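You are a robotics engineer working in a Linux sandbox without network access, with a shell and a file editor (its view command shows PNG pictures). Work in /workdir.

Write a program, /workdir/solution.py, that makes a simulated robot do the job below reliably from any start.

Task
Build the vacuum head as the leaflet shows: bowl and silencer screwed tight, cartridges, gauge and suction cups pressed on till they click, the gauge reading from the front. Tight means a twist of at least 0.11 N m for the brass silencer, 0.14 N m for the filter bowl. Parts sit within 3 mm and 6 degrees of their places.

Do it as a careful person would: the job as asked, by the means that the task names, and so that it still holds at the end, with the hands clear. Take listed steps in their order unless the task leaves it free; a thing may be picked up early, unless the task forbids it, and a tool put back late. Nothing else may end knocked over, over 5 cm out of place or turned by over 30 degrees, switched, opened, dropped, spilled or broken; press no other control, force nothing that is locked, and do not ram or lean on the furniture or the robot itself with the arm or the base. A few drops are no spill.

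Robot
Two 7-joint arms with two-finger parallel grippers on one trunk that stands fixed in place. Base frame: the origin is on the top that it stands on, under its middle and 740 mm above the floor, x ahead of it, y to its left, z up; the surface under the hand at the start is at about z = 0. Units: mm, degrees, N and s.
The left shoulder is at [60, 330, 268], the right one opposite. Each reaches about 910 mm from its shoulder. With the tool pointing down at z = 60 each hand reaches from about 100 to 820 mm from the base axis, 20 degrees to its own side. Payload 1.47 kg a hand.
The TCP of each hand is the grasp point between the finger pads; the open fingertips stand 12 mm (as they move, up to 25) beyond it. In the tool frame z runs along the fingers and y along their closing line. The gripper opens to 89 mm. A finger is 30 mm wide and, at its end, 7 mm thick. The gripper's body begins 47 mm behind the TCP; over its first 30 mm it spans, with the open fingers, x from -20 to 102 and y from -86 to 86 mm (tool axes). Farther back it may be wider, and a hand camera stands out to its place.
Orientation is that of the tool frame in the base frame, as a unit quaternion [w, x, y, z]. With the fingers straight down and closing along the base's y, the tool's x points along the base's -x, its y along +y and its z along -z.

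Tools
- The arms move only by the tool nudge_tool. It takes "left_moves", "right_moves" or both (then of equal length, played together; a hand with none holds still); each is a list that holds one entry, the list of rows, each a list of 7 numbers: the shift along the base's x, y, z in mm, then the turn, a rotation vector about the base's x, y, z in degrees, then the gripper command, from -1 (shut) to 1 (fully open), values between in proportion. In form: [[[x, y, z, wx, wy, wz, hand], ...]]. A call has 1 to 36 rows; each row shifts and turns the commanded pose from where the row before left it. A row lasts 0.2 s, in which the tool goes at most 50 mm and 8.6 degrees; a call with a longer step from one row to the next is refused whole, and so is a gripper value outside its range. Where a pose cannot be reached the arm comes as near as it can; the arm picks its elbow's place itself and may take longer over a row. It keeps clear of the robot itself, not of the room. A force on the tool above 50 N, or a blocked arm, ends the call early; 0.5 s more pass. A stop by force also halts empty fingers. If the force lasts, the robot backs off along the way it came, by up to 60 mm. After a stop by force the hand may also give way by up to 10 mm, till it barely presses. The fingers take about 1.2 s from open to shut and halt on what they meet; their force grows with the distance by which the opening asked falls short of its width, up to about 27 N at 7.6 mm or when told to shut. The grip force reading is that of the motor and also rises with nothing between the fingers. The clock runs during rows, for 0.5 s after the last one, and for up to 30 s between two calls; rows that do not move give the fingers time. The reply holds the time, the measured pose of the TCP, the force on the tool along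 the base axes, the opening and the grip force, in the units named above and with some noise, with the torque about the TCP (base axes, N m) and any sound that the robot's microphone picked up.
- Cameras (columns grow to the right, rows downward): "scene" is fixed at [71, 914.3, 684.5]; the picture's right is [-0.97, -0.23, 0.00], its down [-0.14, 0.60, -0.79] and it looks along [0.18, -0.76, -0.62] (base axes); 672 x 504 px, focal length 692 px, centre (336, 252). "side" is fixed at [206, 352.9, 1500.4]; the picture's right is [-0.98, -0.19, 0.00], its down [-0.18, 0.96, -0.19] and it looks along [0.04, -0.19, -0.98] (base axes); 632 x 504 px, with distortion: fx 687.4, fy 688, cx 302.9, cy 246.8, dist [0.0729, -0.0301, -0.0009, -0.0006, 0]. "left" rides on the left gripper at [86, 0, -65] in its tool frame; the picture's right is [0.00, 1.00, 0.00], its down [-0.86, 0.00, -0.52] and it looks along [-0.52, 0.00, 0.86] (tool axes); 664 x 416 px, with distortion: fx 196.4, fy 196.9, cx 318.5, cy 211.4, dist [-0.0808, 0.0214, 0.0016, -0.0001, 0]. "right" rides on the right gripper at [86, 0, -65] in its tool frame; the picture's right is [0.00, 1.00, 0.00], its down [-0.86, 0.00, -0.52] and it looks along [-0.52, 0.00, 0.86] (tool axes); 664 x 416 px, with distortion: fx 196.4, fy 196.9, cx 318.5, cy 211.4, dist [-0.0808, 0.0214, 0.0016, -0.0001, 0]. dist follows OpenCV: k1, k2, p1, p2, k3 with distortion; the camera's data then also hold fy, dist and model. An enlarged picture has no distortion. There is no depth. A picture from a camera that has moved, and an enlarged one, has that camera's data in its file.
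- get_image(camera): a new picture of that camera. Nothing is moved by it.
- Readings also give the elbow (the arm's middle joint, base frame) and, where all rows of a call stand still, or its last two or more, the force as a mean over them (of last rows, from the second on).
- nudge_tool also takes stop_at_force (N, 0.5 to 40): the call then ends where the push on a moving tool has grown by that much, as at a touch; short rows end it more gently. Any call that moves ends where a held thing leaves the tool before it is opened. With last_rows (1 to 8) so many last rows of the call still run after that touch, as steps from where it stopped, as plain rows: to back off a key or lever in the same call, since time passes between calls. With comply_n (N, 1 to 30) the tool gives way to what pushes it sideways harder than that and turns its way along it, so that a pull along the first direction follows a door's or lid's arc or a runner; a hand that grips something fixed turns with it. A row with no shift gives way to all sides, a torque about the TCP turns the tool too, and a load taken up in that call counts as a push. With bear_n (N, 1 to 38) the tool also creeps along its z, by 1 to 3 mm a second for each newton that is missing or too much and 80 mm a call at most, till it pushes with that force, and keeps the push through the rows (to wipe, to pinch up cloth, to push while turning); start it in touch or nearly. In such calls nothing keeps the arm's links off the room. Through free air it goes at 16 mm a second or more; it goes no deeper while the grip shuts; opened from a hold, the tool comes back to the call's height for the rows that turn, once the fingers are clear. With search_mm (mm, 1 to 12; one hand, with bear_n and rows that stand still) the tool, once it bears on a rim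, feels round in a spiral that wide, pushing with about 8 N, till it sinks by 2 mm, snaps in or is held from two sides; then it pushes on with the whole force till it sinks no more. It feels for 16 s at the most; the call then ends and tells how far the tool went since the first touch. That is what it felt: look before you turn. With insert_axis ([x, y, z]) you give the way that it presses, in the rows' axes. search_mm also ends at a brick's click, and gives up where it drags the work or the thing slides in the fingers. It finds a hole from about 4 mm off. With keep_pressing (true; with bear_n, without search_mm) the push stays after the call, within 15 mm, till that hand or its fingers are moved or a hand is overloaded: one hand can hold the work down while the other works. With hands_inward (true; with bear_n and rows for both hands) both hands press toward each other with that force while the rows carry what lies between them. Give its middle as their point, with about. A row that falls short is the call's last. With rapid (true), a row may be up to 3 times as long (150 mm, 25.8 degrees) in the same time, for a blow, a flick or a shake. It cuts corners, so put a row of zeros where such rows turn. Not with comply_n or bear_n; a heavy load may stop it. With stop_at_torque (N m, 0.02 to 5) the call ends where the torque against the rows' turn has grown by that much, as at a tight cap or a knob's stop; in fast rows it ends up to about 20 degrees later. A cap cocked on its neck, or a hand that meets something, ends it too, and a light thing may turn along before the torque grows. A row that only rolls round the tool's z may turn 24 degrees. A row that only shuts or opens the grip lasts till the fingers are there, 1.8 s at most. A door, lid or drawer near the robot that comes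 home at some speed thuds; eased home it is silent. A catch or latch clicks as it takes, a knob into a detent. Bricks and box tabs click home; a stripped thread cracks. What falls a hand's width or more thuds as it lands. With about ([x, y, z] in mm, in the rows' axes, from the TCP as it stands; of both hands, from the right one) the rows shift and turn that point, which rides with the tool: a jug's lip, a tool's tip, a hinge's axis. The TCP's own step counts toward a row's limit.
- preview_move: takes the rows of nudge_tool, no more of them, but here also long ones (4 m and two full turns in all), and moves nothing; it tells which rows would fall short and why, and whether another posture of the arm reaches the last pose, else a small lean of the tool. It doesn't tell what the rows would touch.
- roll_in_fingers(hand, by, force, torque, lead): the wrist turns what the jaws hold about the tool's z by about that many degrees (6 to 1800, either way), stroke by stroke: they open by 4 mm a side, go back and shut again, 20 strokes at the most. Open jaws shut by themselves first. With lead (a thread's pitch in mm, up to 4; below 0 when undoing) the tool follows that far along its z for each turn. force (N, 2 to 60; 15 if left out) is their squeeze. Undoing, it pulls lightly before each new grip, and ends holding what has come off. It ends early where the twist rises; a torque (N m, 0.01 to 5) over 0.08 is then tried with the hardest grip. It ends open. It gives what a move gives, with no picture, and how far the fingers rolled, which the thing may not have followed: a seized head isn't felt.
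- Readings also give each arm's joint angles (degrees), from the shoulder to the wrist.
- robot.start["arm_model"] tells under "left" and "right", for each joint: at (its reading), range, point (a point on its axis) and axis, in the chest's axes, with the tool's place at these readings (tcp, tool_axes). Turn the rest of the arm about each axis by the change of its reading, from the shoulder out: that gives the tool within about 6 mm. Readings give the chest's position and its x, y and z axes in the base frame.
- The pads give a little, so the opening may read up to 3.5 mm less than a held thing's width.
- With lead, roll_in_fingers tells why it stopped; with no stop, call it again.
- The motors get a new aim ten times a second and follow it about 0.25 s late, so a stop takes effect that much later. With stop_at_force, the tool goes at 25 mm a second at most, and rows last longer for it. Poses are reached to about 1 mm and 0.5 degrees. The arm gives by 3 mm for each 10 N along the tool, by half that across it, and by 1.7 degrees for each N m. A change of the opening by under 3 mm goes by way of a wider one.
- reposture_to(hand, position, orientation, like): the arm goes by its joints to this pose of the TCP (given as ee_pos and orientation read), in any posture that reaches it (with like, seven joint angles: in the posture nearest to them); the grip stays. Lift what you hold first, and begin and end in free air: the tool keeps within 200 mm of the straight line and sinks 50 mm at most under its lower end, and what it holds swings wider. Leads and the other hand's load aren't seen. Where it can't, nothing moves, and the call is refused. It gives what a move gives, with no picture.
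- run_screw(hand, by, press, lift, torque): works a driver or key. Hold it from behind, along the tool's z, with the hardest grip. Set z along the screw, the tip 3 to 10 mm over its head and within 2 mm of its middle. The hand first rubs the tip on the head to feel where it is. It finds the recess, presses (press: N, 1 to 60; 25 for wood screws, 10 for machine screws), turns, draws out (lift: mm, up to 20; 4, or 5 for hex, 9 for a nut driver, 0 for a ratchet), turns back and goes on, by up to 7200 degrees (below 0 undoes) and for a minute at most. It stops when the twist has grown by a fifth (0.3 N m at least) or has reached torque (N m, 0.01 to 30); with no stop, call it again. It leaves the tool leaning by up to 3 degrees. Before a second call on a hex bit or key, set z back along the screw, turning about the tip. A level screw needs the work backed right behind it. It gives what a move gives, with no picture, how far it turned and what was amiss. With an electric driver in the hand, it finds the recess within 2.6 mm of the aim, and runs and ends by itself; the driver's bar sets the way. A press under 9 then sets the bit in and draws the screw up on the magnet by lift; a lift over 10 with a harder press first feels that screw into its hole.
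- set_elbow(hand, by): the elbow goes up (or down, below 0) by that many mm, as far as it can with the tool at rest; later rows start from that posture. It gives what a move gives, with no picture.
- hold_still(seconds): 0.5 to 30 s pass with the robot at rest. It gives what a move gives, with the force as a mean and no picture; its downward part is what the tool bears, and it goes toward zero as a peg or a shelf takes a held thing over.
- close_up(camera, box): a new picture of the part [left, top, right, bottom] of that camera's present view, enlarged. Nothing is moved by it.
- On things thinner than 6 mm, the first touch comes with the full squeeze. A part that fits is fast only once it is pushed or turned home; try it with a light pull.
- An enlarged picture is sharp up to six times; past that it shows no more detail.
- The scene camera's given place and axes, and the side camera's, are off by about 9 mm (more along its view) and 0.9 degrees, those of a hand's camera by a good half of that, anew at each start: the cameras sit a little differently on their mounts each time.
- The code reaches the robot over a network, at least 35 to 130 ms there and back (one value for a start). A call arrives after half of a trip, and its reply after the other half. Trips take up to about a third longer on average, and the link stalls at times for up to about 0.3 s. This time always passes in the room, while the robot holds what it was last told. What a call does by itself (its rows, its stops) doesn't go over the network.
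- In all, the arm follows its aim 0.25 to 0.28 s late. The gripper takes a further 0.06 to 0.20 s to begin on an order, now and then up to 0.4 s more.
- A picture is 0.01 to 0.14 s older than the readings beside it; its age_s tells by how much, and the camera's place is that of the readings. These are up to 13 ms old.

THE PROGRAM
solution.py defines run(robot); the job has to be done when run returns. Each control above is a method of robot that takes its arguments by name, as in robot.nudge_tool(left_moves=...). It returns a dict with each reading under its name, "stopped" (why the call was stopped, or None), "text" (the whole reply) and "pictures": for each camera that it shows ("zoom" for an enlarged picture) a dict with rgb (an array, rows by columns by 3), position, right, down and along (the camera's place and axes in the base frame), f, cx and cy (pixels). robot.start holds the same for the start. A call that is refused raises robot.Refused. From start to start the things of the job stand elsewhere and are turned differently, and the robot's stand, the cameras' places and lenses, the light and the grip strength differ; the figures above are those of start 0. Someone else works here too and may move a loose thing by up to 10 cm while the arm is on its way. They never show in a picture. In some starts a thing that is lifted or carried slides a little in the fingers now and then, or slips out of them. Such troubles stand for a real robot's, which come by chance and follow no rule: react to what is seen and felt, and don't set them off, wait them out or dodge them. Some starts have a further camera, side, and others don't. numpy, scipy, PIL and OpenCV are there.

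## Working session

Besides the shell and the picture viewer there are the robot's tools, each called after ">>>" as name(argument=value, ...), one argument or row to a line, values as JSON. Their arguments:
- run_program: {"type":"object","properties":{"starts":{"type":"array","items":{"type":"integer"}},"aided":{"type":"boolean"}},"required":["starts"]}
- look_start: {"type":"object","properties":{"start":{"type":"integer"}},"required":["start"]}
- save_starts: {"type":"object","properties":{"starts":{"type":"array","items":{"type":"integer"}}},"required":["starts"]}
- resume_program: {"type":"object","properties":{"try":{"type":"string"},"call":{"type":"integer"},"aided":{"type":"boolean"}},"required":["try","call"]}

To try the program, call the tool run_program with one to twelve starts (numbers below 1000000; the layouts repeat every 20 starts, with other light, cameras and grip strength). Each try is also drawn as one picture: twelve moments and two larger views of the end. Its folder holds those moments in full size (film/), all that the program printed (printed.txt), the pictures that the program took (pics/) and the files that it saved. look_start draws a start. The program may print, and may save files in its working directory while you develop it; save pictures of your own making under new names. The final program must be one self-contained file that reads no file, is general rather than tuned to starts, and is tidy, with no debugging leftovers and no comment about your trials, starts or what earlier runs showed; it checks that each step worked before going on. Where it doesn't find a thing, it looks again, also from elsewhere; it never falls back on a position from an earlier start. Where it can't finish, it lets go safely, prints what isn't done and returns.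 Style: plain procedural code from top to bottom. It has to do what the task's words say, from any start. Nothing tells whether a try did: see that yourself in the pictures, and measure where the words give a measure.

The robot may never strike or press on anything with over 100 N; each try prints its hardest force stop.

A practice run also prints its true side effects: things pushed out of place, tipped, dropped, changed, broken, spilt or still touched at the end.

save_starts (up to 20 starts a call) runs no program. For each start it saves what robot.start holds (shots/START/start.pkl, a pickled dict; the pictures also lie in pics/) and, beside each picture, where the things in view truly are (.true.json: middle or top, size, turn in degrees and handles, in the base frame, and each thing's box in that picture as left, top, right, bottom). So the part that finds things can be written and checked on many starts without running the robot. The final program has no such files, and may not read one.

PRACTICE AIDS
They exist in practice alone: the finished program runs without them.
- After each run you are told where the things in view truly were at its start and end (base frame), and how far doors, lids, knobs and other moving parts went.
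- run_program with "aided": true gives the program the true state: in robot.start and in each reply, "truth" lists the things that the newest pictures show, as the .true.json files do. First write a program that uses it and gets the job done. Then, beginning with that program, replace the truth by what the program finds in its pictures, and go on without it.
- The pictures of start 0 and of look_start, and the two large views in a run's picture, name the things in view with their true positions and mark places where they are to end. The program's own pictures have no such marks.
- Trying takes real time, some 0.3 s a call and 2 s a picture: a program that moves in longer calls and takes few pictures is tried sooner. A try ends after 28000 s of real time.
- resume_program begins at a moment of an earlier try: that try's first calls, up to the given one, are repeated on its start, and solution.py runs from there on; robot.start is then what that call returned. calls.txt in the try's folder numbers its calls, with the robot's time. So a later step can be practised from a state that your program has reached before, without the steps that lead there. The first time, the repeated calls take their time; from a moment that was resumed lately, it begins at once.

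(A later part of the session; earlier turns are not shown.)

```bash
cd /workdir && cat src/20_camera.py src/25_edges.py src/30_block.py src/35_parts.py
```

```text
# ---------------------------------------------------------------- cameras

def view_of(hand, picture):
    """A hand camera's picture with the tool's pose at that moment."""
    pose = np.eye(4)
    axes = np.column_stack([picture["right"], picture["down"], picture["along"]])
    pose[:3, :3] = Rotation.from_matrix(axes).as_matrix()
    pose[:3, 3] = picture["position"]
    return SimpleNamespace(hand=hand, rgb=picture["rgb"], nominal=pose, tool=measured(hand),
                           gap=finger_gap(hand), f=picture["f"], dist=picture.get("dist"),
                           centre=np.array([picture["cx"], picture["cy"]]), cache={})


def camera_pose(view, error=None):
    """The camera's pose with its mounting error (shift, turn, focal length in %) taken out."""
    error = cell.mount_error[view.hand] if error is None else error
    mount = np.eye(4)
    mount[:3, :3] = cv2.Rodrigues(np.radians(error[3:6]))[0]
    mount[:3, 3] = error[:3]
    return view.nominal @ mount, view.f * (1 + error[6] / 100)


def lens_gain(view, flat):
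    if view.dist is None:
        return 1.0
    r2 = (flat ** 2).sum(-1, keepdims=True)
    return 1 + view.dist[0] * r2 + view.dist[1] * r2 ** 2


def project(view, points, error=None):
    pose, f = camera_pose(view, error)
    local = (np.asarray(points, float) - pose[:3, 3]) @ pose[:3, :3]
    flat = local[..., :2] / np.maximum(local[..., 2:], 1.0)
    return view.centre + f * flat * lens_gain(view, flat)


def on_plane(view, pixels, z):
    """Where the rays through these pixels meet the level plane at height z."""
    pose, f = camera_pose(view)
    bent = flat = (np.asarray(pixels, float) - view.centre) / f
    for _ in range(0 if view.dist is None else 12):
        flat = bent / lens_gain(view, flat)
    rays = np.concatenate([flat, np.ones_like(flat[..., :1])], -1) @ pose[:3, :3].T
    return pose[:3, 3] + rays * (z - pose[2, 3]) / np.minimum(rays[..., 2:], -1e-3)


def pixels_per_mm(view, point):
    pose, f = camera_pose(view)
    return f / max((point - pose[:3, 3]) @ pose[:3, 2], 1.0)


def in_picture(view, pixels, margin=1):
    rows, columns = view.rgb.shape[:2]
    return ((pixels >= margin) & (pixels < np.array([columns, rows]) - 1 - margin)).all(-1)


def sample(image, pixels):
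    return map_coordinates(image, [pixels[..., 1], pixels[..., 0]], order=1, mode="nearest")


def nearest(image, pixels):
    columns = np.clip(pixels[..., 0] + 0.5, 0, image.shape[1] - 1).astype(int)
    return image[np.clip(pixels[..., 1] + 0.5, 0, image.shape[0] - 1).astype(int), columns]


def look(hand, target, radius):
    """An enlarged picture that holds a ball of this radius round the target."""
    whole = view_of(hand, cell.lens[hand])
    whole.nominal = measured(hand) @ cell.camera_in_tool[hand]
    rows, columns = whole.rgb.shape[:2]
    half = np.clip(radius * pixels_per_mm(whole, target), rows / 12, rows / 2) * np.array([columns / rows, 1])
    middle = np.clip(project(whole, target), half, np.array([columns, rows]) - half)
    reply = cell.robot.close_up(camera=hand, box=[*map(float, middle - half), *map(float, middle + half)])
    return view_of(hand, reply["pictures"]["zoom"])


# ---------------------------------------------------------------- colours and edges

def log_colour(rgb):
    """Brightness, red over green and blue over green, as logarithms."""
    red, green, blue = np.moveaxis(np.log(np.asarray(rgb, np.float32) + 5.0), -1, 0)
    return np.stack([(red + green + blue) / 3, red - green, blue - green], -1)


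def table_colour(view):
    """The commonest warm colour in the picture."""
    colours = log_colour(view.rgb[::3, ::3]).reshape(-1, 3)
    warmth = colours[:, 1] - colours[:, 2]
    return np.median(colours[warmth > np.percentile(warmth, 80) - 0.12], axis=0)


def against_table(view):
    """Each pixel's log colour less that of the table near it, so that the light drops out."""
    colours = log_colour(cv2.GaussianBlur(view.rgb, (0, 0), 0.8)) - cell.table_colour[view.hand]
    small = colours[::4, ::4]
    table = ((np.abs(small) < [0.6, 0.06, 0.07]).all(-1, keepdims=True)).astype(np.float32)
    near = cv2.GaussianBlur(small * table, (0, 0), 12) / (cv2.GaussianBlur(table, (0, 0), 12)[..., None] + 0.05)
    return colours - cv2.resize(near, colours.shape[1::-1])


def colour_mask(view, name):
    """The pixels that have this colour."""
    if name not in view.cache:
        light, red, blue = np.moveaxis(against_table(view), -1, 0)
        cool, dull = blue - red, (red > -0.25) & (blue < 0.5)
        view.cache.update(
            blue=(blue > 0.45) & (red < -0.2),
            orange=red > 0.28,
            green=(red < -0.25) & (blue < 0.2),
            brass=(cool < -0.12) & (red < 0.28),
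            plain=dull & ((cool > 0.07) | (cool > -0.03) & (light < -0.8)),
            metal=dull & (cool > 0.12) & (light > -0.9),
            pale=dull & (cool > 0.035) & (light > -0.6),
            bright=dull & (cool > 0.07) & (light > -0.2),
            dark=dull & (light < -0.55))
    return view.cache[name]


def contrast(view):
    """Brightness and two colour differences, in parts of the table's brightness."""
    if "contrast" not in view.cache:
        red, green, blue = np.moveaxis(view.rgb.astype(np.float32), -1, 0)
        channels = np.stack([(red + green + blue) / 3, 1.5 * (red - green), red + green - 2 * blue])
        view.cache["contrast"] = channels / np.float32(np.exp(cell.table_colour[view.hand][0]))
    return view.cache["contrast"]


def edge_strength(view, pixels, normals, blur):
    """From 0 to 1: how clearly an edge with that normal runs through each pixel."""
    if ("edges", blur) not in view.cache:
        smooth = np.array([cv2.GaussianBlur(channel, (0, 0), blur) for channel in contrast(view)])
        down, right = np.gradient(smooth * np.float32(2.5 * np.hypot(blur, 1.0)), axis=(1, 2))
        view.cache["edges", blur] = np.dstack([(right * right).sum(0), (right * down).sum(0),
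                                               (down * down).sum(0)])
    xx, xy, yy = np.moveaxis(nearest(view.cache["edges", blur], pixels), -1, 0)
    across = xx * normals[..., 0] ** 2 + 2 * xy * normals[..., 0] * normals[..., 1] + yy * normals[..., 1] ** 2
    across, along = np.sqrt(np.abs(across)), np.sqrt(np.abs(xx + yy - across))
    return np.clip((across - 1.5 * along) / (across + 0.05), 0.0, 1.0)


def picture_normals(view, points, tangents):
    """The pixels of points on an outline, and the outline's normals there."""
    pixels = project(view, points)
    along = unit(project(view, points + 0.1 * tangents) - pixels)
    return pixels, along[..., ::-1] * [1, -1]


def nearest_edges(view, pixels, normals, reach):
    """Along each normal, the strongest edge within about this many pixels, and its weight."""
    steps = np.linspace(-1.0, 1.0, 41) * (reach + 3.0)
    lines = pixels[:, None] + steps[:, None] * normals[:, None]
    spacing = steps[1] - steps[0]
    slopes = [gaussian_filter1d(sample(channel, lines), max(0.9 / spacing, 1.0), order=1, mode="nearest")
              for channel in contrast(view)]
    slope = np.linalg.norm(slopes, axis=0) / spacing
    peaks = (slope[:, 1:-1] >= slope[:, :-2]) & (slope[:, 1:-1] > slope[:, 2:])
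    merit = peaks * np.minimum(slope[:, 1:-1], 0.08) * np.exp(-(steps[1:-1] / reach) ** 2)
    rows, best = np.arange(len(pixels)), merit.argmax(1) + 1
    before, peak, after = (slope[rows, best + k] for k in (-1, 0, 1))
    between = np.clip(0.5 * (after - before) / np.maximum(2 * peak - before - after, 1e-9), -0.5, 0.5)
    weight = np.minimum(merit.max(1) / 0.025, 1.0) * in_picture(view, pixels, reach)
    return pixels + (steps[best] + between * spacing)[:, None] * normals, weight


def circle(centre, radius, count):
    """Points and tangents of a level circle."""
    angles = np.arange(count) * 2 * np.pi / count
    spokes = np.column_stack([np.cos(angles), np.sin(angles), np.zeros(count)])
    return np.asarray(centre, float) + radius * spokes, np.cross(UP, spokes)


# ---------------------------------------------------------------- the block

BLOCK_TOP = 50.0
GREEN_PORTS = ((-32.0, 68.0), (-32.0, 4.0))
GAUGE_PORT, SILENCER_PORT, FILTER_PORT = (-30.0, -64.0), (34.0, -35.0), (30.0, 45.0)
POSTS = ((37.0, 135.0), (-37.0, 135.0), (37.0, -135.0), (-37.0, -135.0))
RINGS = [(port, 13.5) for port in GREEN_PORTS] + [(GAUGE_PORT, 10.5), (SILENCER_PORT, 12.0)]
MOUNT_SPREAD = np.array([4.0, 4.0, 8.0, 0.7, 0.7, 0.7, 0.1])


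def block_likeness(view, block):
    """From 0 to 1: a dark top with a light ring round the gauge's port and the filter's."""
    grid = np.array([[x, y, BLOCK_TOP] for x in (-50, 0, 50) for y in (-150, -100, -10, 100, 150)])
    light = contrast(view)[0]
    pixels = project(view, apply(block, grid))
    top = nearest(light, pixels)
    plain = in_picture(view, pixels) & (np.abs(top / np.median(top) - 1) < 0.35) & (top < 0.8)
    rings = []
    for port, radius in ((GAUGE_PORT, 9.0), (FILTER_PORT, 16.0)):
        band = [circle([*port, BLOCK_TOP], radius + wider, 16)[0] for wider in np.arange(-5, 9)]
        rings.append(np.mean(nearest(light, project(view, apply(block, band))).max(0) > 1.4 * np.median(top)))
    return plain.mean() * np.mean(rings)


def block_in(view):
    """The block's rough pose from its two green rings, with its likeness."""
    green = cv2.dilate(colour_mask(view, "green").astype(np.uint8), np.ones((3, 3)))
    _, _, stats, _ = cv2.connectedComponentsWithStats(green)
    middles = stats[1:, :2] + (stats[1:, 2:4] - 1) / 2
    spots = on_plane(view, middles[stats[1:, 4] >= 20], BLOCK_TOP)
    best = (0.0, None)
    for first in spots:
        for second in spots:
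            if abs(np.linalg.norm(first - second) - 64.0) < 8.0:
                block = frame(yaw=heading(first - second) - 90.0)
                block[:2, 3] = ((first + second) / 2 - apply(block, [*np.mean(GREEN_PORTS, 0), 0]))[:2]
                best = max(best, (block_likeness(view, block), block), key=lambda found: found[0])
    return best


def ring_edges(view, block, search, reach):
    """Finds each ring within search mm of its place, and its edge within reach mm of that."""
    found = []
    for port, radius in RINGS:
        points, tangents = circle([*port, BLOCK_TOP], radius, 40)
        pixels, normals = picture_normals(view, apply(block, points), tangents @ block[:3, :3].T)
        scale = pixels_per_mm(view, apply(block, points[0]))
        shifts = square_of_shifts(search * scale, 1.5)
        match = edge_strength(view, pixels + shifts[:, None], normals, 2.0).mean(1)
        found.append((points, normals, *nearest_edges(view, pixels + shifts[match.argmax()], normals, reach * scale)))
    return [np.concatenate(column) for column in zip(*found)]


def fit_rings(views, block):
    """Sets the camera's mounting error from the rings; gives the block's pose and the share that fits."""
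    hand = views[0].hand
    guess = np.r_[cell.mount_error[hand], block[:2, 3], heading(block[:3, 0])]

    def placed(values):
        return frame([*values[7:9], 0.0], values[9])

    def misfit(values):
        return np.concatenate([((project(view, apply(placed(values), points), values[:7]) - edges)
                                * normals).sum(1) * weight for view, (points, normals, edges, weight) in seen]
                              + [values[:7] / MOUNT_SPREAD])

    for search, reach in ((24.0, 2.0), (6.0, 1.5), (0.0, 1.0), (0.0, 1.0)):
        seen = [(view, ring_edges(view, placed(guess), search, reach)) for view in views]
        guess = least_squares(misfit, guess, loss="soft_l1", f_scale=0.4).x
        cell.mount_error[hand] = guess[:7]
    weights = np.concatenate([edges[3] for _, edges in seen])
    return placed(guess), np.mean(weights * (np.abs(misfit(guess)[:-7]) < 0.8))


def square_of_shifts(reach, step):
    steps = np.arange(-round(reach / step), round(reach / step) + 1) * step
    return np.stack(np.meshgrid(steps, steps), -1).reshape(-1, 2)


# ---------------------------------------------------------------- the parts

class Kind(SimpleNamespace):
    """The shape, colours and grip of one sort of part."""
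    __eq__, __hash__ = object.__eq__, object.__hash__


class Part(SimpleNamespace):
    """A part on the table or on the block: its kind, its pose and how well it was seen."""
    __eq__, __hash__ = object.__eq__, object.__hash__


def stretch(start, end, spacing=3.0):
    """Points and tangents of a straight edge."""
    start, end = np.asarray(start, float), np.asarray(end, float)
    count = int(np.ceil(np.linalg.norm(end - start) / spacing))
    points = start + np.outer((np.arange(count) + 0.5) / count, end - start)
    return points, np.tile(unit(end - start), (count, 1))


def joined(pieces):
    return [np.concatenate(column) for column in zip(*pieces)]


def round_kind(name, profile, tilts, **facts):
    """A turned part. Each corner of its profile is (radius, height, colour from there on)."""
    corners = np.array([corner[:2] for corner in profile], float)
    runs = unit(np.diff(corners, axis=0))
    rims, skin = [], []
    for k, (radius, z, colour) in enumerate(profile):
        sharp = k in (0, len(runs)) or runs[k - 1, 0] * runs[k, 1] - runs[k - 1, 1] * runs[k, 0] > 0.5
        if radius > 0 and (sharp or colour != profile[k - 1][2]):
            rims.append(circle([0, 0, z], radius, int(2 * radius) + 4))
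        if colour:
            for r, _, height in stretch([radius, 0, z], np.insert(corners[k + 1], 1, 0), 7.0)[0]:
                ring = circle([0, 0, height], r, int(r) + 2)[0]
                normals = unit(ring * [1, 1, 0]) * runs[k, 1] - UP * runs[k, 0]
                skin.append((ring, normals, np.full(len(ring), colour, object)))
    walls = [(low, high) for low, high in zip(corners, corners[1:]) if high[1] - low[1] > 2.5]
    return Kind(name=name, corners=corners, core=np.zeros(2), rims=joined(rims), skin=joined(skin),
                walls=walls, tilts=tilts, height=corners[-1, 1], radius=corners[:, 0].max(), **facts)


def bar_kind(name, on_edge, **facts):
    """A bar, 110 by 28 by 12 with round corners and a hole for each post, flat or on its long edge."""
    rims = []
    for z in (0.0, 12.0):
        points, tangents = circle([0, 0, z], 5.0, 12)
        rims.append((points + np.sign(points.round(3)) * [50, 9, 0], tangents))
        for side in (1, -1):
            rims += [stretch([-50, 14 * side, z], [50, 14 * side, z], 5.0),
                     stretch([55 * side, -9, z], [55 * side, 9, z]), circle([37 * side, 0, z], 6.3, 16)]
    points, tangents = joined(rims)
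    core, radius, height = np.array([50.0, 9.0]), 5.0, 12.0
    if on_edge:
        points, tangents = points[:, [0, 2, 1]] + [0, -6, 14], tangents[:, [0, 2, 1]]
        core, radius, height = np.array([53.0, 5.0]), 1.0, 28.0
    top = np.array([[x, y * (core[1] + radius), height] for x in (-49, -24, -12, 0, 12, 24, 49)
                    for y in (-0.7, -0.2, 0.2, 0.7)])
    return Kind(name=name, corners=np.array([[radius, 0.0], [radius, height]]), core=core, rims=[points, tangents],
                skin=[top, np.tile(UP, (len(top), 1)), np.full(len(top), "metal", object)],
                walls=[], tilts=(0.0,), height=height, radius=radius, **facts)


# tilts: the ways it can lie; hold: the height at which it is gripped; width: its width there.
ELEMENT = round_kind("filter element", [(6.4, 0, "pale"), (11.9, 0, "pale"), (11.9, 35.7, "pale"), (6.4, 36, None)],
                     (0.0, 90.0), key="plain", hold=28.0, width=24.0)
BOWL = round_kind("filter bowl", [(18, 0, "dark"), (22.6, 0.4, "dark"), (22.4, 12.2, "dark"), (20.6, 12.2, "plain"),
                                  (20.4, 39, "plain"), (19.2, 41.8, "plain"), (0, 43, None)],
                  (0.0, 94.0, 180.0), key="plain", hold=30.0, width=40.6)
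SILENCER = round_kind("silencer", [(0, 0, "brass"), (6.4, 0, "brass"), (6.4, 10, "brass"), (11.3, 10, "brass"),
                                   (11.3, 17.8, "brass"), (10.4, 17.8, "brass"), (10.4, 45, "brass"),
                                   (9, 47.9, "brass"), (0, 48, None)],
                      (0.0, 91.0, 180.0), key="brass", hold=33.0, width=21.0)
CARTRIDGE = round_kind("cartridge", [(0, 0, "pale"), (7, 0.4, "pale"), (8, 4, "pale"), (8, 21.5, "green"),
                                     (10.5, 21.6, "green"), (10.5, 40, "green"), (9.4, 43, "green"), (0, 43, None)],
                       (0.0, 90.0, 180.0), key="green", hold=35.0, width=21.0)
GAUGE = round_kind("gauge", [(0, 0, "brass"), (4.9, 0, "brass"), (4.9, 18, "brass"), (8, 18, "brass"), (8, 26, "dark"),
                             (19.8, 27.6, "dark"), (19.8, 45.4, "dark"), (18.2, 46, "bright"), (0, 46, None)],
                   (0.0, 90.0, 60.0, 180.0), key="plain", hold=37.0, width=40.0)
SLEEVE = round_kind("sleeve", [(6.4, 0, "orange"), (10.9, 0.5, "orange"), (10.9, 39.7, "orange"), (6.4, 40, None)],
                    (0.0, 90.0), key="orange", hold=30.0, width=22.0)
CUP = round_kind("suction cup", [(4.7, 0, "plain"), (12, 0, "plain"), (12, 14, "blue"), (12.5, 16.5, "blue"),
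                                 (19.4, 20.9, "blue"), (12.5, 26, "blue"), (19.4, 30.8, "blue"),
                                 (12.5, 35.5, "blue"), (20.4, 41.9, "blue"), (0, 42, None)],
                 (0.0, 87.0, 71.0, 180.0), key="blue", hold=27.0, width=41.0)
BAR = bar_kind("tie bar", False, key="plain", hold=10.0, width=28.0)
BAR_ON_EDGE = bar_kind("tie bar", True, key="plain", hold=24.0, width=12.0)
BARS = (BAR, BAR_ON_EDGE)
KINDS = (CUP, SLEEVE, CARTRIDGE, SILENCER, GAUGE, BOWL, BAR, ELEMENT)


def tilt_of(pose):
    return np.degrees(np.arctan2(pose[:3, 2] @ level(yaw_of(pose)), pose[2, 2]))


def yaw_of(pose):
    return wrap(heading(pose[:3, 1]) - 90.0)


def middle_of(part):
    return apply(part.pose, UP * part.kind.height / 2)


def shaded(kind, points, eye):
    """Which of a part's own points its own body hides from the eye (all in its frame)."""
    probes = points[:, None] + np.geomspace(1.0, 50.0, 16)[:, None] * unit(eye - points)[:, None]
    out = np.linalg.norm(np.maximum(np.abs(probes[..., :2]) - kind.core, 0.0), axis=-1)
    body = np.interp(probes[..., 2], kind.corners[:, 1], kind.corners[:, 0], left=-1.0, right=-1.0)
    return (out < body - 0.2).any(1)


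def outline(kind, eye):
    """Points and tangents, in the part's frame, of the edges that an eye there sees."""
    pieces = [kind.rims]
    for (r0, z0), (r1, z1) in kind.walls:
        cos = (r0 + (r1 - r0) / (z1 - z0) * (eye[2] - z0)) / max(np.hypot(*eye[:2]), 1e-6)
        if abs(cos) < 1:
            for side in (1, -1):
                spoke = level(heading(eye) + side * np.degrees(np.arccos(cos)))
                pieces.append(stretch(r0 * spoke + z0 * UP, r1 * spoke + z1 * UP))
    points, tangents = joined(pieces)
    seen = ~shaded(kind, points, eye)
    return points[seen], tangents[seen]
```

```bash
cd /workdir && cat src/40_room.py src/45_finding.py
```

```text
# ---------------------------------------------------------------- what stands in the way

RACK_X, RACK_HOLES = -145.0, (78.0, 30.0, -18.0, -74.0)
LEAFLET_HALF_WIDTH, LEAFLET_SLOPE = 210.0, np.tan(np.radians(60.0))
TABLE_HALF_WIDTH = 650.0


def prism(pose, x, y, half_x, half_y, radius, top, slope=0.0):
    """An upright box with rounded edges that stands on the table; its top may rise along x."""
    return [*apply(pose, [x, y, 0.0])[:2], *pose[:2, 0], half_x, half_y, radius, top, slope]


def prism_of(part):
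    """An upright prism round a part."""
    kind, flat = part.kind, frame(middle_of(part) * [1, 1, 0], yaw_of(part.pose))
    points = apply(np.linalg.inv(flat) @ part.pose, kind.rims[0])
    if abs(part.pose[2, 2]) > 0.99:
        return prism(flat, 0, 0, *kind.core, kind.radius, points[:, 2].max())
    return prism(flat, 0, 0, *np.abs(points[:, :2]).max(0), 0.0, points[:, 2].max())


def block_prism():
    return prism(cell.block, 0, 0, 62, 160, 0, BLOCK_TOP)


def rack_prism():
    return prism(cell.block, RACK_X, 0, 16, 100, 0, 22)


def furniture():
    """The leaflet, the wall behind it and the robot's own stand."""
    base = np.eye(4)
    things = [prism(cell.leaflet, 95, 0, 95, LEAFLET_HALF_WIDTH, 0, 95 * LEAFLET_SLOPE + 3, LEAFLET_SLOPE),
              prism(cell.block, 420, 0, 50, 900, 0, 900),
              prism(base, 0, 0, 0, 0, 53, 70), prism(base, 0, 0, 77, 29, 0, 124), prism(base, 0, 0, 0, 0, 22, 600)]
    for shoulder in cell.shoulder.values():
        things += [prism(base, *shoulder[:2], 0, 0, 67, 14), prism(base, *shoulder[:2], 0, 0, 52, 330)]
    return things


def fixtures():
    """All that stays where it is: the furniture, the rack, the block and the parts fitted to it."""
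    block = cell.block
    return (furniture() + [block_prism(), prism(block, 0, 0, 65, 186, 0, 6), rack_prism(),
                           prism(block, RACK_X, 0, 17, 123, 0, 6), prism(block, *FILTER_PORT, 0, 0, 18, 57),
                           prism(block, *FILTER_PORT, 0, 0, 6, 73)]
            + [prism(block, *post, 0, 0, 5, 120) for post in POSTS] + [prism_of(part) for part in cell.fitted])


def on_table(spot):
    return spot[0] > -40.0 and abs(spot[1] - cell.block[1, 3]) < TABLE_HALF_WIDTH - 15.0


def distances(prisms, points):
    """From each point to the nearest prism; below 0 inside one."""
    x, y, cos, sin, half_x, half_y, radius, top, slope = np.array(prisms, np.float32).T
    points = np.asarray(points, np.float32)
    dx, dy = points[..., :1] - x, points[..., 1:2] - y
    along = dx * cos + dy * sin
    out_x, out_y = np.abs(along) - half_x, np.abs(dy * cos - dx * sin) - half_y
    beside = np.hypot(np.maximum(out_x, 0), np.maximum(out_y, 0)) + np.minimum(np.maximum(out_x, out_y), 0) - radius
    above = (points[..., 2:] - top - slope * along) / np.hypot(1, slope)
    return (np.hypot(np.maximum(beside, 0), np.maximum(above, 0)) + np.minimum(np.maximum(beside, above), 0)).min(-1)


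def hand_boxes(gap):
    """The gripper as boxes in the tool frame, each as its lowest and highest corner."""
    tip, boxes = finger_reach(gap), []
    for side in (1, -1):
        for half_x, thick, front, back in ((15, 8, 0, 7), (15, 14, 7, 40), (15, 26, 38, 48), (10, 42, 48, 85)):
            boxes.append([[-half_x, side * gap / 2, tip - back], [half_x, side * (gap / 2 + thick), tip - front]])
    boxes += [[[-20, -52, -77], [20, 52, -47]], [[-32, -52, -150], [32, 52, -77]],
              [[-52, -18, -130], [-20, 18, -77]], [[30, -6, -125], [72, 6, -78]],
              [[70, -15, -92], [104, 15, -54]], [[-40, -40, -285], [40, 40, -150]]]
    return np.sort(np.array(boxes, float), axis=1)


def hand_points(gap):
    """Points along the edges of the gripper's boxes."""
    points = []
    for low, high in hand_boxes(gap):
        spacing = 6.0 if high[2] > -20 else 12.0 if high[2] > -100 else 25.0
        axes = [np.linspace(a, b, int(np.ceil((b - a) / spacing)) + 1) for a, b in zip(low, high)]
        grid = np.stack(np.meshgrid(*axes), -1).reshape(-1, 3)
        points.append(grid[((grid == low) | (grid == high)).sum(1) >= 2])
    return np.concatenate(points)


def hidden(view, points, prisms):
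    """Which points are out of the picture, or behind a prism or the hand's own fingers."""
    eye = camera_pose(view)[0][:3, 3]
    probes = points[:, None] + np.arange(3.0, 200.0, 7.0)[:, None] * unit(eye - points)[:, None]
    before_eye = np.arange(3.0, 200.0, 7.0) < np.linalg.norm(eye - points, axis=1)[:, None]
    behind = ((distances(prisms, probes) < -0.5) & before_eye).any(1)
    start, end = apply(np.linalg.inv(view.tool), eye), apply(np.linalg.inv(view.tool), points)
    crossings = (hand_boxes(view.gap + 1.0)[:9, :, None] - start) / (end - start + 1e-9)
    enters, leaves = crossings.min(1).max(-1), crossings.max(1).min(-1)
    fingers = ((enters < leaves) & (enters < 1.0) & (leaves > 0.0)).any(0)
    return behind | fingers | ~in_picture(view, project(view, points))


def paint(view, prisms, margin):
    """The pixels that these prisms cover."""
    mask = np.zeros(view.rgb.shape[:2], np.uint8)
    pose = camera_pose(view)[0]
    for x, y, cos, sin, half_x, half_y, radius, top, slope in prisms:
        ring = circle([0, 0, 0], radius + margin, 16)[0]
        ring = ring + np.sign(ring + 1e-6) * [half_x, half_y, 0]
        ring = np.concatenate([ring + share * (np.roll(ring, 1, 0) - ring) for share in np.arange(8) / 8])
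        points = np.concatenate([ring + np.outer(top + margin + slope * ring[:, 0], UP) * share
                                 for share in np.linspace(0, 1, 9)])
        points = apply(frame([x, y, 0], heading([cos, sin])), points)
        ahead = points[unit(points - pose[:3, 3]) @ pose[:3, 2] > 0.2]
        if len(ahead) > 2:
            cv2.fillConvexPoly(mask, cv2.convexHull(project(view, ahead).astype(np.int32)), 1)
    return mask > 0


def find_leaflet(views):
    """The middle of the leaflet's foot: where its outline has paper inside and table outside."""
    sides = [[[s / LEAFLET_SLOPE, side * (LEAFLET_HALF_WIDTH + out), s] for side in (1, -1)
              for s in np.arange(10.0, 130.0, 15.0)] for out in (-5.0, 5.0)]
    foot = [[[x, y, z] for y in np.arange(-195.0, 200.0, 30.0)] for x, z in ((3.0, 5.0), (-6.0, 0.0))]
    inside, outside = np.array(foot[0] + sides[0]), np.array(foot[1] + sides[1])

    def best_of(centre, shifts, yaws):
        shifts, best = np.column_stack([shifts, np.zeros(len(shifts))]), (-1.0, None)
        for yaw in yaws:
            votes = np.zeros(len(shifts))
            for view in views:
                paper = colour_mask(view, "plain")
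                pixels = [project(view, apply(frame(centre, yaw), edge) + shifts[:, None]) for edge in (inside, outside)]
                votes += (nearest(paper, pixels[0]) & ~nearest(paper, pixels[1]) & in_picture(view, pixels[0])).sum(1)
            best = max(best, (votes.max(), frame(centre + shifts[votes.argmax()], yaw)), key=lambda found: found[0])
        return best[1]

    rough = best_of(apply(cell.block, [170, 0, 0]), square_of_shifts(110.0, 5.0), np.arange(-24.0, 25.0, 2.0))
    return best_of(rough[:3, 3], square_of_shifts(8.0, 1.0), yaw_of(rough) + np.arange(-2.0, 2.1, 0.5))


# ---------------------------------------------------------------- finding parts in a picture

SURE, LIKELY = 0.62, 0.4  # how well a part has to match a picture
RACKED = {CARTRIDGE: 4.0, GAUGE: 4.0, SILENCER: 10.0}  # the height of a foot in the rack


def floor_at(spot):
    return BLOCK_TOP if distances([block_prism()], spot * [1, 1, 0]) < 0 else 0.0


def floors_under(view, seed, kind, tilt):
    """The heights at which a part seen at this pixel may rest: table, rack hole or block."""
    floors = [z for z in (0.0, BLOCK_TOP) if floor_at(on_plane(view, seed, z + 20.0)) == z]
    if tilt == 0 and kind in RACKED and distances([rack_prism()], on_plane(view, seed, 40.0) * [1, 1, 0]) < 6.0:
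        floors.append(RACKED[kind])
    return floors


def at_rest(kind, spot, yaw=0.0, tilt=0.0, floor=0.0):
    """A part's pose as it rests with its middle over the spot."""
    pose = frame(yaw=yaw, tilt=tilt)
    pose[:2, 3] = spot[:2] - pose[:2, 2] * kind.height / 2
    pose[2, 3] = floor - (kind.rims[0] @ pose[2, :3]).min()
    return pose


def lowest_z(kind, pose):
    return apply(pose, kind.rims[0])[:, 2].min()


def eye_in(view, pose):
    return apply(np.linalg.inv(pose), camera_pose(view)[0][:3, 3])


def seen_outline(view, kind, pose, prisms=None):
    """The part's edge points in its own frame, with their pixels and normals, and the share in sight."""
    points, tangents = outline(kind, eye_in(view, pose))
    open_to_view = np.ones(len(points), bool) if prisms is None else ~hidden(view, apply(pose, points), prisms)
    points, tangents = points[open_to_view], tangents[open_to_view]
    return (points, *picture_normals(view, apply(pose, points), tangents @ pose[:3, :3].T), open_to_view.mean())


def colour_match(view, kind, pose, shifts, prisms=None):
    """For each shift in the picture, the share of the part's surface that has the right colour."""
    points, normals, colours = kind.skin
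    eye = eye_in(view, pose)
    facing = (unit(eye - points) * normals).sum(1) - 0.25
    seen = (facing > 0) & ~shaded(kind, points, eye)
    if prisms is not None:
        seen[seen] = ~hidden(view, apply(pose, points[seen]), prisms)
    pixels, colours, facing = project(view, apply(pose, points[seen])), colours[seen], facing[seen]
    right = np.zeros(len(shifts))
    for colour in set(colours):
        right += nearest(colour_mask(view, colour), pixels[colours == colour] + shifts[:, None]) @ facing[colours == colour]
    return right / max(facing.sum(), 1.0)


def blur_for(view, pose, mm):
    return max(float(round(mm * pixels_per_mm(view, pose[:3, 3]))), 1.0)


def edge_matches(view, kind, pose, prisms, shifts, blur):
    """From 0 to 1 for each shift of the part: how much of its outline in sight the picture shows."""
    points, pixels, normals, _ = seen_outline(view, kind, pose, prisms)
    neighbours = (np.linalg.norm(pixels - pixels[:, None], axis=2) < 2.5 * pixels_per_mm(view, pose[:3, 3])).sum(1)
    edges = edge_strength(view, project(view, apply(pose, points) + shifts[:, None]), normals, blur_for(view, pose, blur))
    return edges @ (1.0 / neighbours) / max((1.0 / neighbours).sum(), 4.0)


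def edge_match(view, kind, pose, prisms):
    return edge_matches(view, kind, pose, prisms, np.zeros((1, 3)), 0.4)[0]


def likeness(view, kind, pose, prisms):
    """From 0 to 1: how well the picture shows such a part at this pose, by edges and colours."""
    in_sight = seen_outline(view, kind, pose, prisms)[3]
    return (edge_match(view, kind, pose, prisms) * colour_match(view, kind, pose, np.zeros((1, 2)), prisms)[0]
            * min(in_sight / 0.7, 1.0) * (in_sight > 0.25))


def grid(*axes):
    return np.stack(np.meshgrid(*axes), -1).reshape(-1, len(axes))


def leading(shifts, merits, count):
    """The few best shifts that lie well apart."""
    chosen = []
    for _ in range(count):
        chosen.append(shifts[merits.argmax()])
        merits = np.where(np.linalg.norm(shifts - chosen[-1], axis=1) < 2.5, -1.0, merits)
    return chosen


def fit_outline(views, kind, pose_of, spread, prisms, reaches=(3.0, 1.5, 1.0)):
    """The pose, out of the family pose_of(values), whose outline lies on the pictures' edges."""
    def misfit(trial):
        pose = pose_of(trial)
        return np.concatenate([((project(view, apply(pose, points)) - edges) * normals).sum(1) * weight
                               for view, points, edges, normals, weight in seen] + [trial / spread])

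    values = np.zeros(len(spread))
    for reach in reaches:
        seen = []
        for view in views:
            points, pixels, normals, _ = seen_outline(view, kind, pose_of(values), prisms)
            scale = pixels_per_mm(view, pose_of(values)[:3, 3])
            if len(points) >= 12:
                edges, weight = nearest_edges(view, pixels, normals, max(reach * scale, 1.5))
                seen.append((view, points, edges, normals, weight / scale))
        values = least_squares(misfit, values, loss="soft_l1", f_scale=0.3, max_nfev=12).x
    return pose_of(values)


def nudged(part, shift, turn):
    """The part's pose, shifted, and turned about its middle by a rotation vector."""
    pose, middle = part.pose.copy(), middle_of(part)
    pose[:3, :3] = cv2.Rodrigues(np.radians(turn))[0] @ pose[:3, :3]
    return shifted(pose, middle + shift - apply(pose, UP * part.kind.height / 2))


def refined(view, kind, pose, prisms):
    """The part near this pose, at the same height and lean, that fits the picture best."""
    part = Part(kind=kind, pose=pose, dial=0.0)
    part.pose = fit_outline([view], kind, lambda v: nudged(part, v * [1, 1, 0], v * UP), [5.0, 5.0, 100.0], prisms)
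    part.score = likeness(view, kind, part.pose, prisms)
    return part


def pinpointed(views, part):
    """The part's place, height included, from two pictures; its score is the poorer match of its edges."""
    kind, prisms = part.kind, fixtures()
    shifts = grid(np.arange(-6.0, 6.1), np.arange(-6.0, 6.1), np.arange(-2.0, 6.1))
    merits = sum(edge_matches(view, kind, part.pose, prisms, shifts, 0.7) for view in views) - 0.01 * abs(shifts[:, 2])

    def fitted_from(shift):
        pose = fit_outline(views, kind, lambda v: nudged(part, shift + v[:3], v[3] * UP),
                           [3.0, 3.0, 3.0, 100.0], prisms, (1.5, 1.0))
        matches = [edge_match(view, kind, pose, prisms) for view in views]
        return sum(matches) - 0.01 * abs(pose[2, 3] - part.pose[2, 3]), min(matches), pose

    _, score, pose = max(map(fitted_from, leading(shifts, merits, 3)), key=lambda fit: fit[0])
    return Part(kind=kind, pose=pose, score=score, dial=part.dial)


def rough_match(view, kind, pose, reach):
    """How well the part fits the picture within reach of this pose, and the pose at that height where it fits best."""
    middle = apply(pose, UP * kind.height / 2)
    scale = pixels_per_mm(view, middle)
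    shifts = square_of_shifts((reach + kind.core[0] / 2) * scale, 1.6 * scale)
    colour = colour_match(view, kind, pose, shifts)
    some = np.argsort(-colour)[:120]
    _, pixels, normals, _ = seen_outline(view, kind, pose)
    blur = blur_for(view, pose, 1.0 if abs(pose[2, 2]) > 0.99 else 1.5)
    match = colour[some] * edge_strength(view, pixels + shifts[some, None], normals, blur).mean(1)
    return match.max(), shifted(pose, on_plane(view, project(view, middle) + shifts[some[match.argmax()]], middle[2]) - middle)


def seen_empty(kind, spot):
    return any(name == kind.name and np.linalg.norm((spot - empty)[:2]) < 20.0 for name, empty in cell.empty_spots)


def in_rack(part):
    holes = apply(cell.block, [[RACK_X, y, 0.0] for y in RACK_HOLES])
    return part.pose[2, 2] > 0.99 and np.linalg.norm((holes - middle_of(part))[:, :2], axis=1).min() < 8.0


def can_be_there(part):
    """Whether the part stands in a hole of the rack, or rests clear of the fixtures."""
    floor, middle = lowest_z(part.kind, part.pose), middle_of(part)
    if 1.0 < floor < 20.0:
        return in_rack(part)
    return (abs(floor - floor_at(middle)) < 1.0 and on_table(middle) and not seen_empty(part.kind, middle)
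            and distances(fixtures(), apply(part.pose, part.kind.rims[0]) + 3.0 * UP).min() > -4.0)


def part_at(view, seed, kinds, prisms, found):
    """The part of these kinds, other than those found, that best explains the picture at the seed pixel."""
    ways = [(tilt > 0 or kind is BAR_ON_EDGE, kind, tilt, floor) for kind in kinds + [BAR_ON_EDGE] * (BAR in kinds)
            for tilt in kind.tilts for floor in floors_under(view, seed, kind, tilt)]
    best = None
    for fallen, kind, tilt, floor in sorted(ways, key=lambda way: way[0]):
        if fallen and best and best.score > SURE:
            break
        yaws = np.arange(0, 180, 5) if kind in BARS else np.arange(0, 360, 15) if tilt % 180 else [0]
        spot = on_plane(view, seed, floor + (0.7 * kind.height if tilt == 0 else kind.radius))
        matches = sorted((rough_match(view, kind, at_rest(kind, spot, yaw, tilt, floor), 16.0) for yaw in yaws),
                         key=lambda match: -match[0])
        for pose in [pose for fit, pose in matches[:3] if fit > 0.4 * LIKELY]:
            part = refined(view, kind, pose, prisms)
            part.score -= 0.04 * fallen + (0.15 if kind.key == "plain" else 0.05) * (floor == BLOCK_TOP)
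            rivals = [other for other in found if other.score > part.score - 0.05]
            if part.score > (best.score if best else LIKELY) and can_be_there(part) and not overlaps(part, rivals):
                best = part
    return best


def leanings(kind):
    """Orientations all round, for a part that may lean on something."""
    if kind in BARS:
        leans = [frame(yaw=axis, tilt=angle) @ frame(yaw=-axis) for axis in (0, 90) for angle in (-40, -20, 20, 40)]
        return [frame(yaw=yaw) @ lean for yaw in range(0, 180, 6) for lean in [np.eye(4)] + leans]
    return [frame(yaw=yaw, tilt=tilt) for tilt in range(0, 181, 15)
            for yaw in np.arange(0.0, 360.0, 15.0 / max(np.sin(np.radians(tilt)), 0.04))]


def meeting_point(eyes, points):
    """Where the rays from the eyes through the points come nearest, and by how much they miss."""
    across = np.array([np.eye(3) - np.outer(ray, ray) for ray in unit(points - eyes)])
    point = np.linalg.solve(across.sum(0), np.einsum("kij,kj->i", across, eyes))
    return point, np.linalg.norm(np.einsum("kij,kj->ki", across, point - eyes), axis=1).mean()


def plain_pose(part):
    """The part's pose without a spin about its own axis, and without a lean too small to tell."""
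    axis = part.pose[:3, 2]
    tilt = np.degrees(np.arccos(np.round(axis[2]) if abs(axis[2]) > 0.99 else axis[2]))
    if part.kind in BARS and tilt:
        return part.pose
    pose = frame(yaw=heading(part.pose[:3, 0] if part.kind in BARS else axis), tilt=tilt)
    return shifted(pose, middle_of(part) - apply(pose, UP * part.kind.height / 2))


def sighted(views, kind, spot, others):
    """The part near the spot, at any height and lean, that pictures from several sides agree on; else None."""
    eyes, half = np.array([camera_pose(view)[0][:3, 3] for view in views]), UP * kind.height / 2
    prisms, guesses, found = fixtures() + [prism_of(other) for other in others], [], []
    for leaning in leanings(kind):
        pose = frame(spot) @ leaning @ frame(-half)
        fits, poses = zip(*[rough_match(view, kind, pose, 28.0) for view in views])
        middle, miss = meeting_point(eyes, np.array([apply(moved, half) for moved in poses]))
        if distances(prisms, middle) > -10.0 and 0.0 < middle[2] < 170.0:
            guesses.append(Part(kind=kind, pose=shifted(pose, middle - spot), score=np.mean(fits) - 0.02 * miss, dial=0.0))
    for part in sorted(guesses, key=lambda guess: -guess.score)[:8]:
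        part.pose = fit_outline(views, kind, lambda v: nudged(part, v[:3], v[3:]), [5.0] * 3 + [30.0] * 3, prisms)
        part.pose = plain_pose(part)
        part.score = np.mean([likeness(view, kind, part.pose, prisms) for view in views])
        if part.score > 0.9 * LIKELY and lowest_z(kind, part.pose) > -4.0 and not same_place(part, others + cell.fitted):
            found.append(part)
    return max(found, key=lambda part: part.score, default=None)


def dial_heading(view, pose):
    """Where the gauge's red needle points, about the gauge's own axis."""
    face = square_of_shifts(16.0, 0.2)
    face = face[np.linalg.norm(face, axis=1) < 16.0]
    pixels = project(view, apply(pose, np.column_stack([face, np.full(len(face), GAUGE.height)])))
    colours = view.rgb.astype(np.float32)
    redness = sample(colours[..., 0], pixels) - sample(colours[..., 1], pixels)
    redness -= np.median(redness)
    weights = np.maximum(redness - 0.4 * redness.max(), 1e-9)
    along = np.linalg.eigh(np.cov(face.T, aweights=weights))[1][:, 1]
    return heading(along * np.sign(along @ (weights @ face)))


def seeds_in(mask, scale):
    """The pixels round which the mask is thickest."""
    amount = cv2.GaussianBlur(mask.astype(np.float32), (0, 0), 6.0 * scale, borderType=cv2.BORDER_CONSTANT)
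    peaks = (amount > 0.2) & (amount >= cv2.dilate(amount, np.ones((int(20 * scale) | 1,) * 2)))
    return list(cv2.connectedComponentsWithStats(peaks.astype(np.uint8))[3][1:])


def parts_in(view, kinds):
    """All loose parts of these kinds that the picture shows; patches that fit none well are kept as hints."""
    prisms, found = fixtures(), []
    ignored = paint(view, furniture() + [prism_of(part) for part in cell.fitted], 2.0)
    fittings = paint(view, [rack_prism(), prism(cell.block, RACK_X, 0, 17, 123, 0, 5),
                            prism(cell.block, 0, 0, 65, 186, 0, 5)], 2.0)
    block = paint(view, [block_prism()], 2.0)
    scale = pixels_per_mm(view, on_plane(view, np.array(view.rgb.shape[1::-1]) / 2, 20.0))
    for key in dict.fromkeys(kind.key for kind in kinds):
        mask, seeds, tried = colour_mask(view, key) & ~ignored, [], []
        if key == "plain":
            mask &= np.where(block, colour_mask(view, "bright"), ~fittings)
            seeds.append(project(view, apply(cell.block, [RACK_X, RACK_HOLES[3], 36.0])))
        for _ in range(2):  # the second time for parts that touch one found the first time
            for seed in seeds + seeds_in(mask & ~paint(view, [prism_of(part) for part in found], 1.0), scale):
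                spot = on_plane(view, seed, 20.0)
                taken = found and distances([prism_of(part) for part in found], spot * [1, 1, 0]) < 0
                if on_table(spot) and not (taken or any(np.linalg.norm(seed - old) < 8.0 * scale for old in tried)
                                           or hidden(view, (spot + 35 * UP)[None], furniture())[0]):
                    tried.append(seed)
                    part = part_at(view, seed, [kind for kind in kinds if kind.key == key], prisms, found)
                    found += [part] if part else []
                    if not part or part.score < SURE:
                        cell.hints.append((key, on_plane(view, seed, floor_at(on_plane(view, seed, 70.0)) + 20.0)))
    return distinct(found)


def same_place(part, others):
    return any(np.linalg.norm(middle_of(other) - middle_of(part)) < 12.0 for other in others)


def overlaps(part, others):
    return bool(others) and distances([prism_of(other) for other in others], middle_of(part) * [1, 1, 0]) < 4.0


def distinct(parts):
    """Of parts that would take up the same room, the best seen."""
    kept = []
    for part in sorted(parts, key=lambda part: -part.score):
        if not overlaps(part, kept):
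            kept.append(part)
    return kept
```

```bash
cd /workdir && cat src/50_travel.py src/55_survey.py
```

```text
# ---------------------------------------------------------------- moving about

def obstacles(but=None):
    return fixtures() + [prism_of(part) for part in cell.parts if part is not but]


def clear_routes(hand, start, goal, gap, load=None, but=None):
    """The routes, lowest first, on which the hand and the part that it holds pass well over everything."""
    if cell.leaflet is None:
        yield from (route(hand, start, goal, height, 42.0) for height in (215.0, 265.0))
        return
    points, prisms = hand_points(gap)[::3], obstacles(but)
    if load:
        points = np.concatenate([points, apply(load.held, load.kind.rims[0][::4])])
    at_ends = min(distances(prisms, apply(at_height(end, 320.0), points)).min() for end in (start, goal))
    for height in (125.0, 170.0, 215.0, 265.0, 320.0):
        poses = route(hand, start, goal, height, 30.0 if load else 42.0)
        room = min(distances(prisms, apply(pose, points)).min() for pose in poses if pose[2, 3] > height - 1.0)
        if room > min(22.0, at_ends - 1.0) or height == 320.0:
            yield poses


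def way_to(hand, goal, gap):
    """The lowest clear route to the goal that the arm can follow; else None."""
    load = cell.holding[hand]
    routes = clear_routes(hand, cell.aim[hand], goal, load.width if load else max(cell.gap[hand], gap or 0.0), load)
    return next((poses for poses in routes if reachable(hand, poses)), None)


def travel(hand, goal, gap=None):
    """Moves the hand to the goal over all that stands on the table."""
    way = way_to(hand, goal, gap)
    if not way and not cell.holding[hand]:
        untangle(hand)
        way = way_to(hand, goal, gap)
    if not way:
        raise Trouble("the %s arm has no way there" % hand)
    if not follow(hand, way, gap) and cell.reply["stopped"]:
        raise Trouble("the %s arm was stopped: %s" % (hand, cell.reply["stopped"]))
    if np.linalg.norm(measured(hand)[:3, 3] - goal[:3, 3]) > 10.0:
        cell.tangled.add(hand)
        raise Trouble("the %s arm fell short" % hand)
    lift_elbow(hand)


def rest_pose(hand):
    outward = 55.0 * SIDE[hand]
    return tool_frame(cell.shoulder[hand] * [1, 1, 0] + 410.0 * level(outward) + UP * 215.0, outward)


def untangle(hand):
    """Takes the arm by its joints to its plain posture, high up at its own side."""
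    high = at_height(rest_pose(hand), 350.0)
    x, y, z, w = map(float, Rotation.from_matrix(high[:3, :3]).as_quat())
    cell.tangled.discard(hand)
    for share in (0.0, 0.2, 0.4):
        glide(hand, at_height(shifted(cell.aim[hand], share * (high - cell.aim[hand])[:3, 3]), 350.0), 20.0)
        try:
            command("reposture_to", hand=hand, position=[*map(float, high[:3, 3])], orientation=[w, x, y, z],
                    like=[-55.0, -10.0, 0.0, 110.0, 0.0, 85.0, 0.0])
        except Trouble:
            continue
        cell.aim[hand] = measured(hand)
        return
    raise Trouble("the %s arm cannot get free" % hand)


def park(hand):
    """Takes the arm out to its own side."""
    if np.linalg.norm((cell.aim[hand] - rest_pose(hand))[:2, 3]) > 20.0:
        try:
            travel(hand, rest_pose(hand))
        except Trouble:
            untangle(hand)


def work_with(hand):
    """Sends the other arm aside and takes the block's place as this arm has measured it."""
    park(OTHER[hand])
    cell.hand, cell.block = hand, cell.block_for.get(hand, cell.block)


def hand_for(spot):
    """The working hand, or the other if the spot is far over on that one's side."""
    return min(HANDS, key=lambda hand: np.linalg.norm(spot - cell.shoulder[hand]) - 120.0 * (hand == cell.hand))


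def viewpoint(hand, spot, height, yaw):
    """The pose nearest to this one, fingers down, that is clear of things and that the arm takes with ease."""
    out = (spot - cell.shoulder[hand]) * [1, 1, 0]
    for z in height + np.arange(0.0, 160.0, 20.0):
        radius = np.clip(np.linalg.norm(out), 250.0, 740.0 - 0.38 * z)
        pose = tool_frame(cell.shoulder[hand] * [1, 1, 0] + radius * unit(out) + UP * z,
                          heading(out) + np.clip(wrap(yaw - heading(out)), -135.0, 135.0))
        if cell.leaflet is None or distances(obstacles(), apply(pose, hand_points(FULL_GAP))).min() > 15.0:
            break
    return pose


# ---------------------------------------------------------------- looking round

STOCK = {ELEMENT: 1, SILENCER: 1, BOWL: 1, CARTRIDGE: 2, GAUGE: 1, SLEEVE: 4, BAR: 2, CUP: 4}
LOOKOUTS = ((-30, 30), (-30, 300), (70, 90), (-170, 140), (120, 330), (-170, 360), (0, 520))


def find_block():
    """Sets the block's rough pose from the first pictures, or else from new ones."""
    score, block = max((block_in(view_of(hand, cell.lens[hand])) for hand in HANDS), key=lambda found: found[0])
    for hand, y in [(hand, y * SIDE[hand]) for y in (0.0, 250.0, 480.0) for hand in HANDS]:
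        if score > 0.6:
            break
        work_with(hand)
        travel(hand, viewpoint(hand, np.array([380.0, y, 0.0]), 350.0, 90.0 * SIDE[hand]))
        score, block = block_in(look(hand, np.array([380.0, y, 0.0]), 300.0))
    if score <= 0.6:
        raise Trouble("the block was not found")
    cell.block = block


def calibrate(hand):
    """Looks at the block's rings from four sides to learn the camera's mounting and the block's pose."""
    for more in (0.0, 25.0):
        views = []
        for y, height, turn in ((0, 150, -120), (-110, 165, -40), (0, 250, 40), (110, 165, 120)):
            spot = apply(cell.block, [0, -y * SIDE[hand], 0])
            yaw = heading(spot - cell.shoulder[hand]) - SIDE[hand] * (turn - more)
            travel(hand, viewpoint(hand, spot, height + more, yaw))
            views.append(look(hand, apply(cell.block, UP * BLOCK_TOP), 105.0))
        cell.mount_error[hand] = np.zeros(7)
        block, agreeing = fit_rings(views, cell.block)
        if agreeing > 0.75:
            cell.block = cell.block_for[hand] = block
            return
    raise Trouble("the block's rings were not made out")


def overview(hand, spot, height=340.0, turn=0.0):
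    """A wide picture of the table round the spot."""
    work_with(hand)
    travel(hand, viewpoint(hand, spot, height, (90.0 - turn) * SIDE[hand]), FULL_GAP)
    return look(hand, apply(measured(hand), [10.0, 0.0, height]), 0.69 * height)


def lookout(hand, x, y):
    return apply(cell.block, [x, y * SIDE[hand], 0.0])


def still_loose(kind):
    in_hand = [load for load in cell.holding.values() if load]
    return STOCK[kind] - sum(part.kind is kind for part in cell.fitted + in_hand)


def known(kind):
    return [part for part in cell.parts if part.kind.name == kind.name]


def take_stock(view):
    """Brings the list of loose parts up to date with a picture; gives those that it shows."""
    shown, unseen = parts_in(view, [kind for kind in KINDS if still_loose(kind)]), []
    for part in cell.parts:
        others = fixtures() + [prism_of(other) for other in cell.parts if other is not part]
        in_sight = seen_outline(view, part.kind, part.pose, others)[3]
        again = refined(view, part.kind, part.pose, others) if in_sight > 0.25 else None
        if again and again.score > 0.9 * LIKELY:
            part.pose, part.score = again.pose, again.score + 0.06  # it yields only to a clearly better reading
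            shown.append(part)
        elif in_sight < 0.8 or again.score > 0.6 * LIKELY:
            unseen.append(part)
    shown = distinct(shown)
    cell.parts = sorted(shown + [part for part in unseen if not overlaps(part, shown)],
                        key=lambda part: -part.score - (0.3 if part.score > SURE else 0.05) * (part in shown))
    cell.parts = [part for kind in KINDS for part in known(kind)[:still_loose(kind)]]
    for part in shown:
        if part.kind is GAUGE:
            part.dial = dial_heading(view, part.pose)
    return shown


def examine(kind, spot):
    """Looks closely from three sides for a part that may lean or lie on something; notes it, or that none is there."""
    hand, views = hand_for(spot), []
    work_with(hand)
    for turn in (-120.0, 0.0, 120.0):
        yaw = heading(spot - cell.shoulder[hand]) + turn
        pose = viewpoint(hand, spot + 35.0 * level(yaw), spot[2] + 150.0, yaw)
        if way_to(hand, pose, FULL_GAP):
            travel(hand, pose, FULL_GAP)
            views.append(look(hand, spot, 80.0))
    cell.parts = [part for part in cell.parts if part.kind.name != kind.name
                  or np.linalg.norm((middle_of(part) - spot)[:2]) > 25.0]
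    found = [sighted(views, shape, spot, cell.parts) for shape in (BARS if kind in BARS else [kind]) if len(views) > 1]
    part = max(filter(None, found), key=lambda part: part.score, default=None)
    if part:
        part.dial = dial_heading(views[1], part.pose) if kind is GAUGE else 0.0
        cell.parts.append(part)
    else:
        cell.empty_spots.append((kind.name, spot))


def missing(kinds):
    return [kind for kind in kinds if sum(part.score > LIKELY + 0.05 for part in known(kind)) < still_loose(kind)]


def follow_hints(kind):
    """Examines the few spots where the pictures most often showed this kind's colour but no sure part."""
    sure = [prism_of(part) for part in cell.parts if part.score > SURE and part.kind.key == kind.key] + furniture()
    spots = [spot for key, spot in cell.hints if key == kind.key and not seen_empty(kind, spot)
             and distances(sure, spot * [1, 1, 0]) > 3.0]
    for _ in range(3):
        if spots and missing([kind]):
            groups = [[other for other in spots if np.linalg.norm((other - spot)[:2]) < 35.0] for spot in spots]
            middle = np.mean(max(groups, key=len), axis=0)
            spots = [spot for spot in spots if np.linalg.norm((spot - middle)[:2]) > 35.0]
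            examine(kind, middle)


def search(kinds, near=None):
    """Looks from one place after another, first round where a part was last, till all of these kinds are seen."""
    rounds = [[(hand, lookout(hand, *spot), 340.0, 70.0 * (cell.searches % 3))
               for some in (LOOKOUTS[:2], LOOKOUTS[2:]) for hand in sorted(HANDS, key=lambda hand: hand != cell.hand)
               for spot in some]]
    cell.hints = []
    if near is not None:
        rounds.insert(0, [(hand_for(near), near, *how) for how in ((340.0, 0.0), (230.0, 170.0), (230.0, 60.0))])
        cell.hints = [(kind.key, near * [1, 1, 0] + UP * (floor_at(near) + 25.0)) for kind in kinds]
    for places in rounds:
        for place in places:
            if not missing(kinds):
                return
            try:
                take_stock(overview(*place))
            except Trouble as trouble:
                print("looking from elsewhere:", trouble)
        for kind in missing(kinds):
            follow_hints(kind)
    cell.searches += 1


def look_round():
    """Finds the block, the leaflet and the loose parts."""
    find_block()
    views = []
    for hand in ("right", "left"):
        work_with(hand)
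        calibrate(hand)
        views += [overview(hand, lookout(hand, *spot)) for spot in LOOKOUTS[:2]]
    cell.leaflet = find_leaflet(views)
    for view in views:
        take_stock(view)
    search(KINDS)
```

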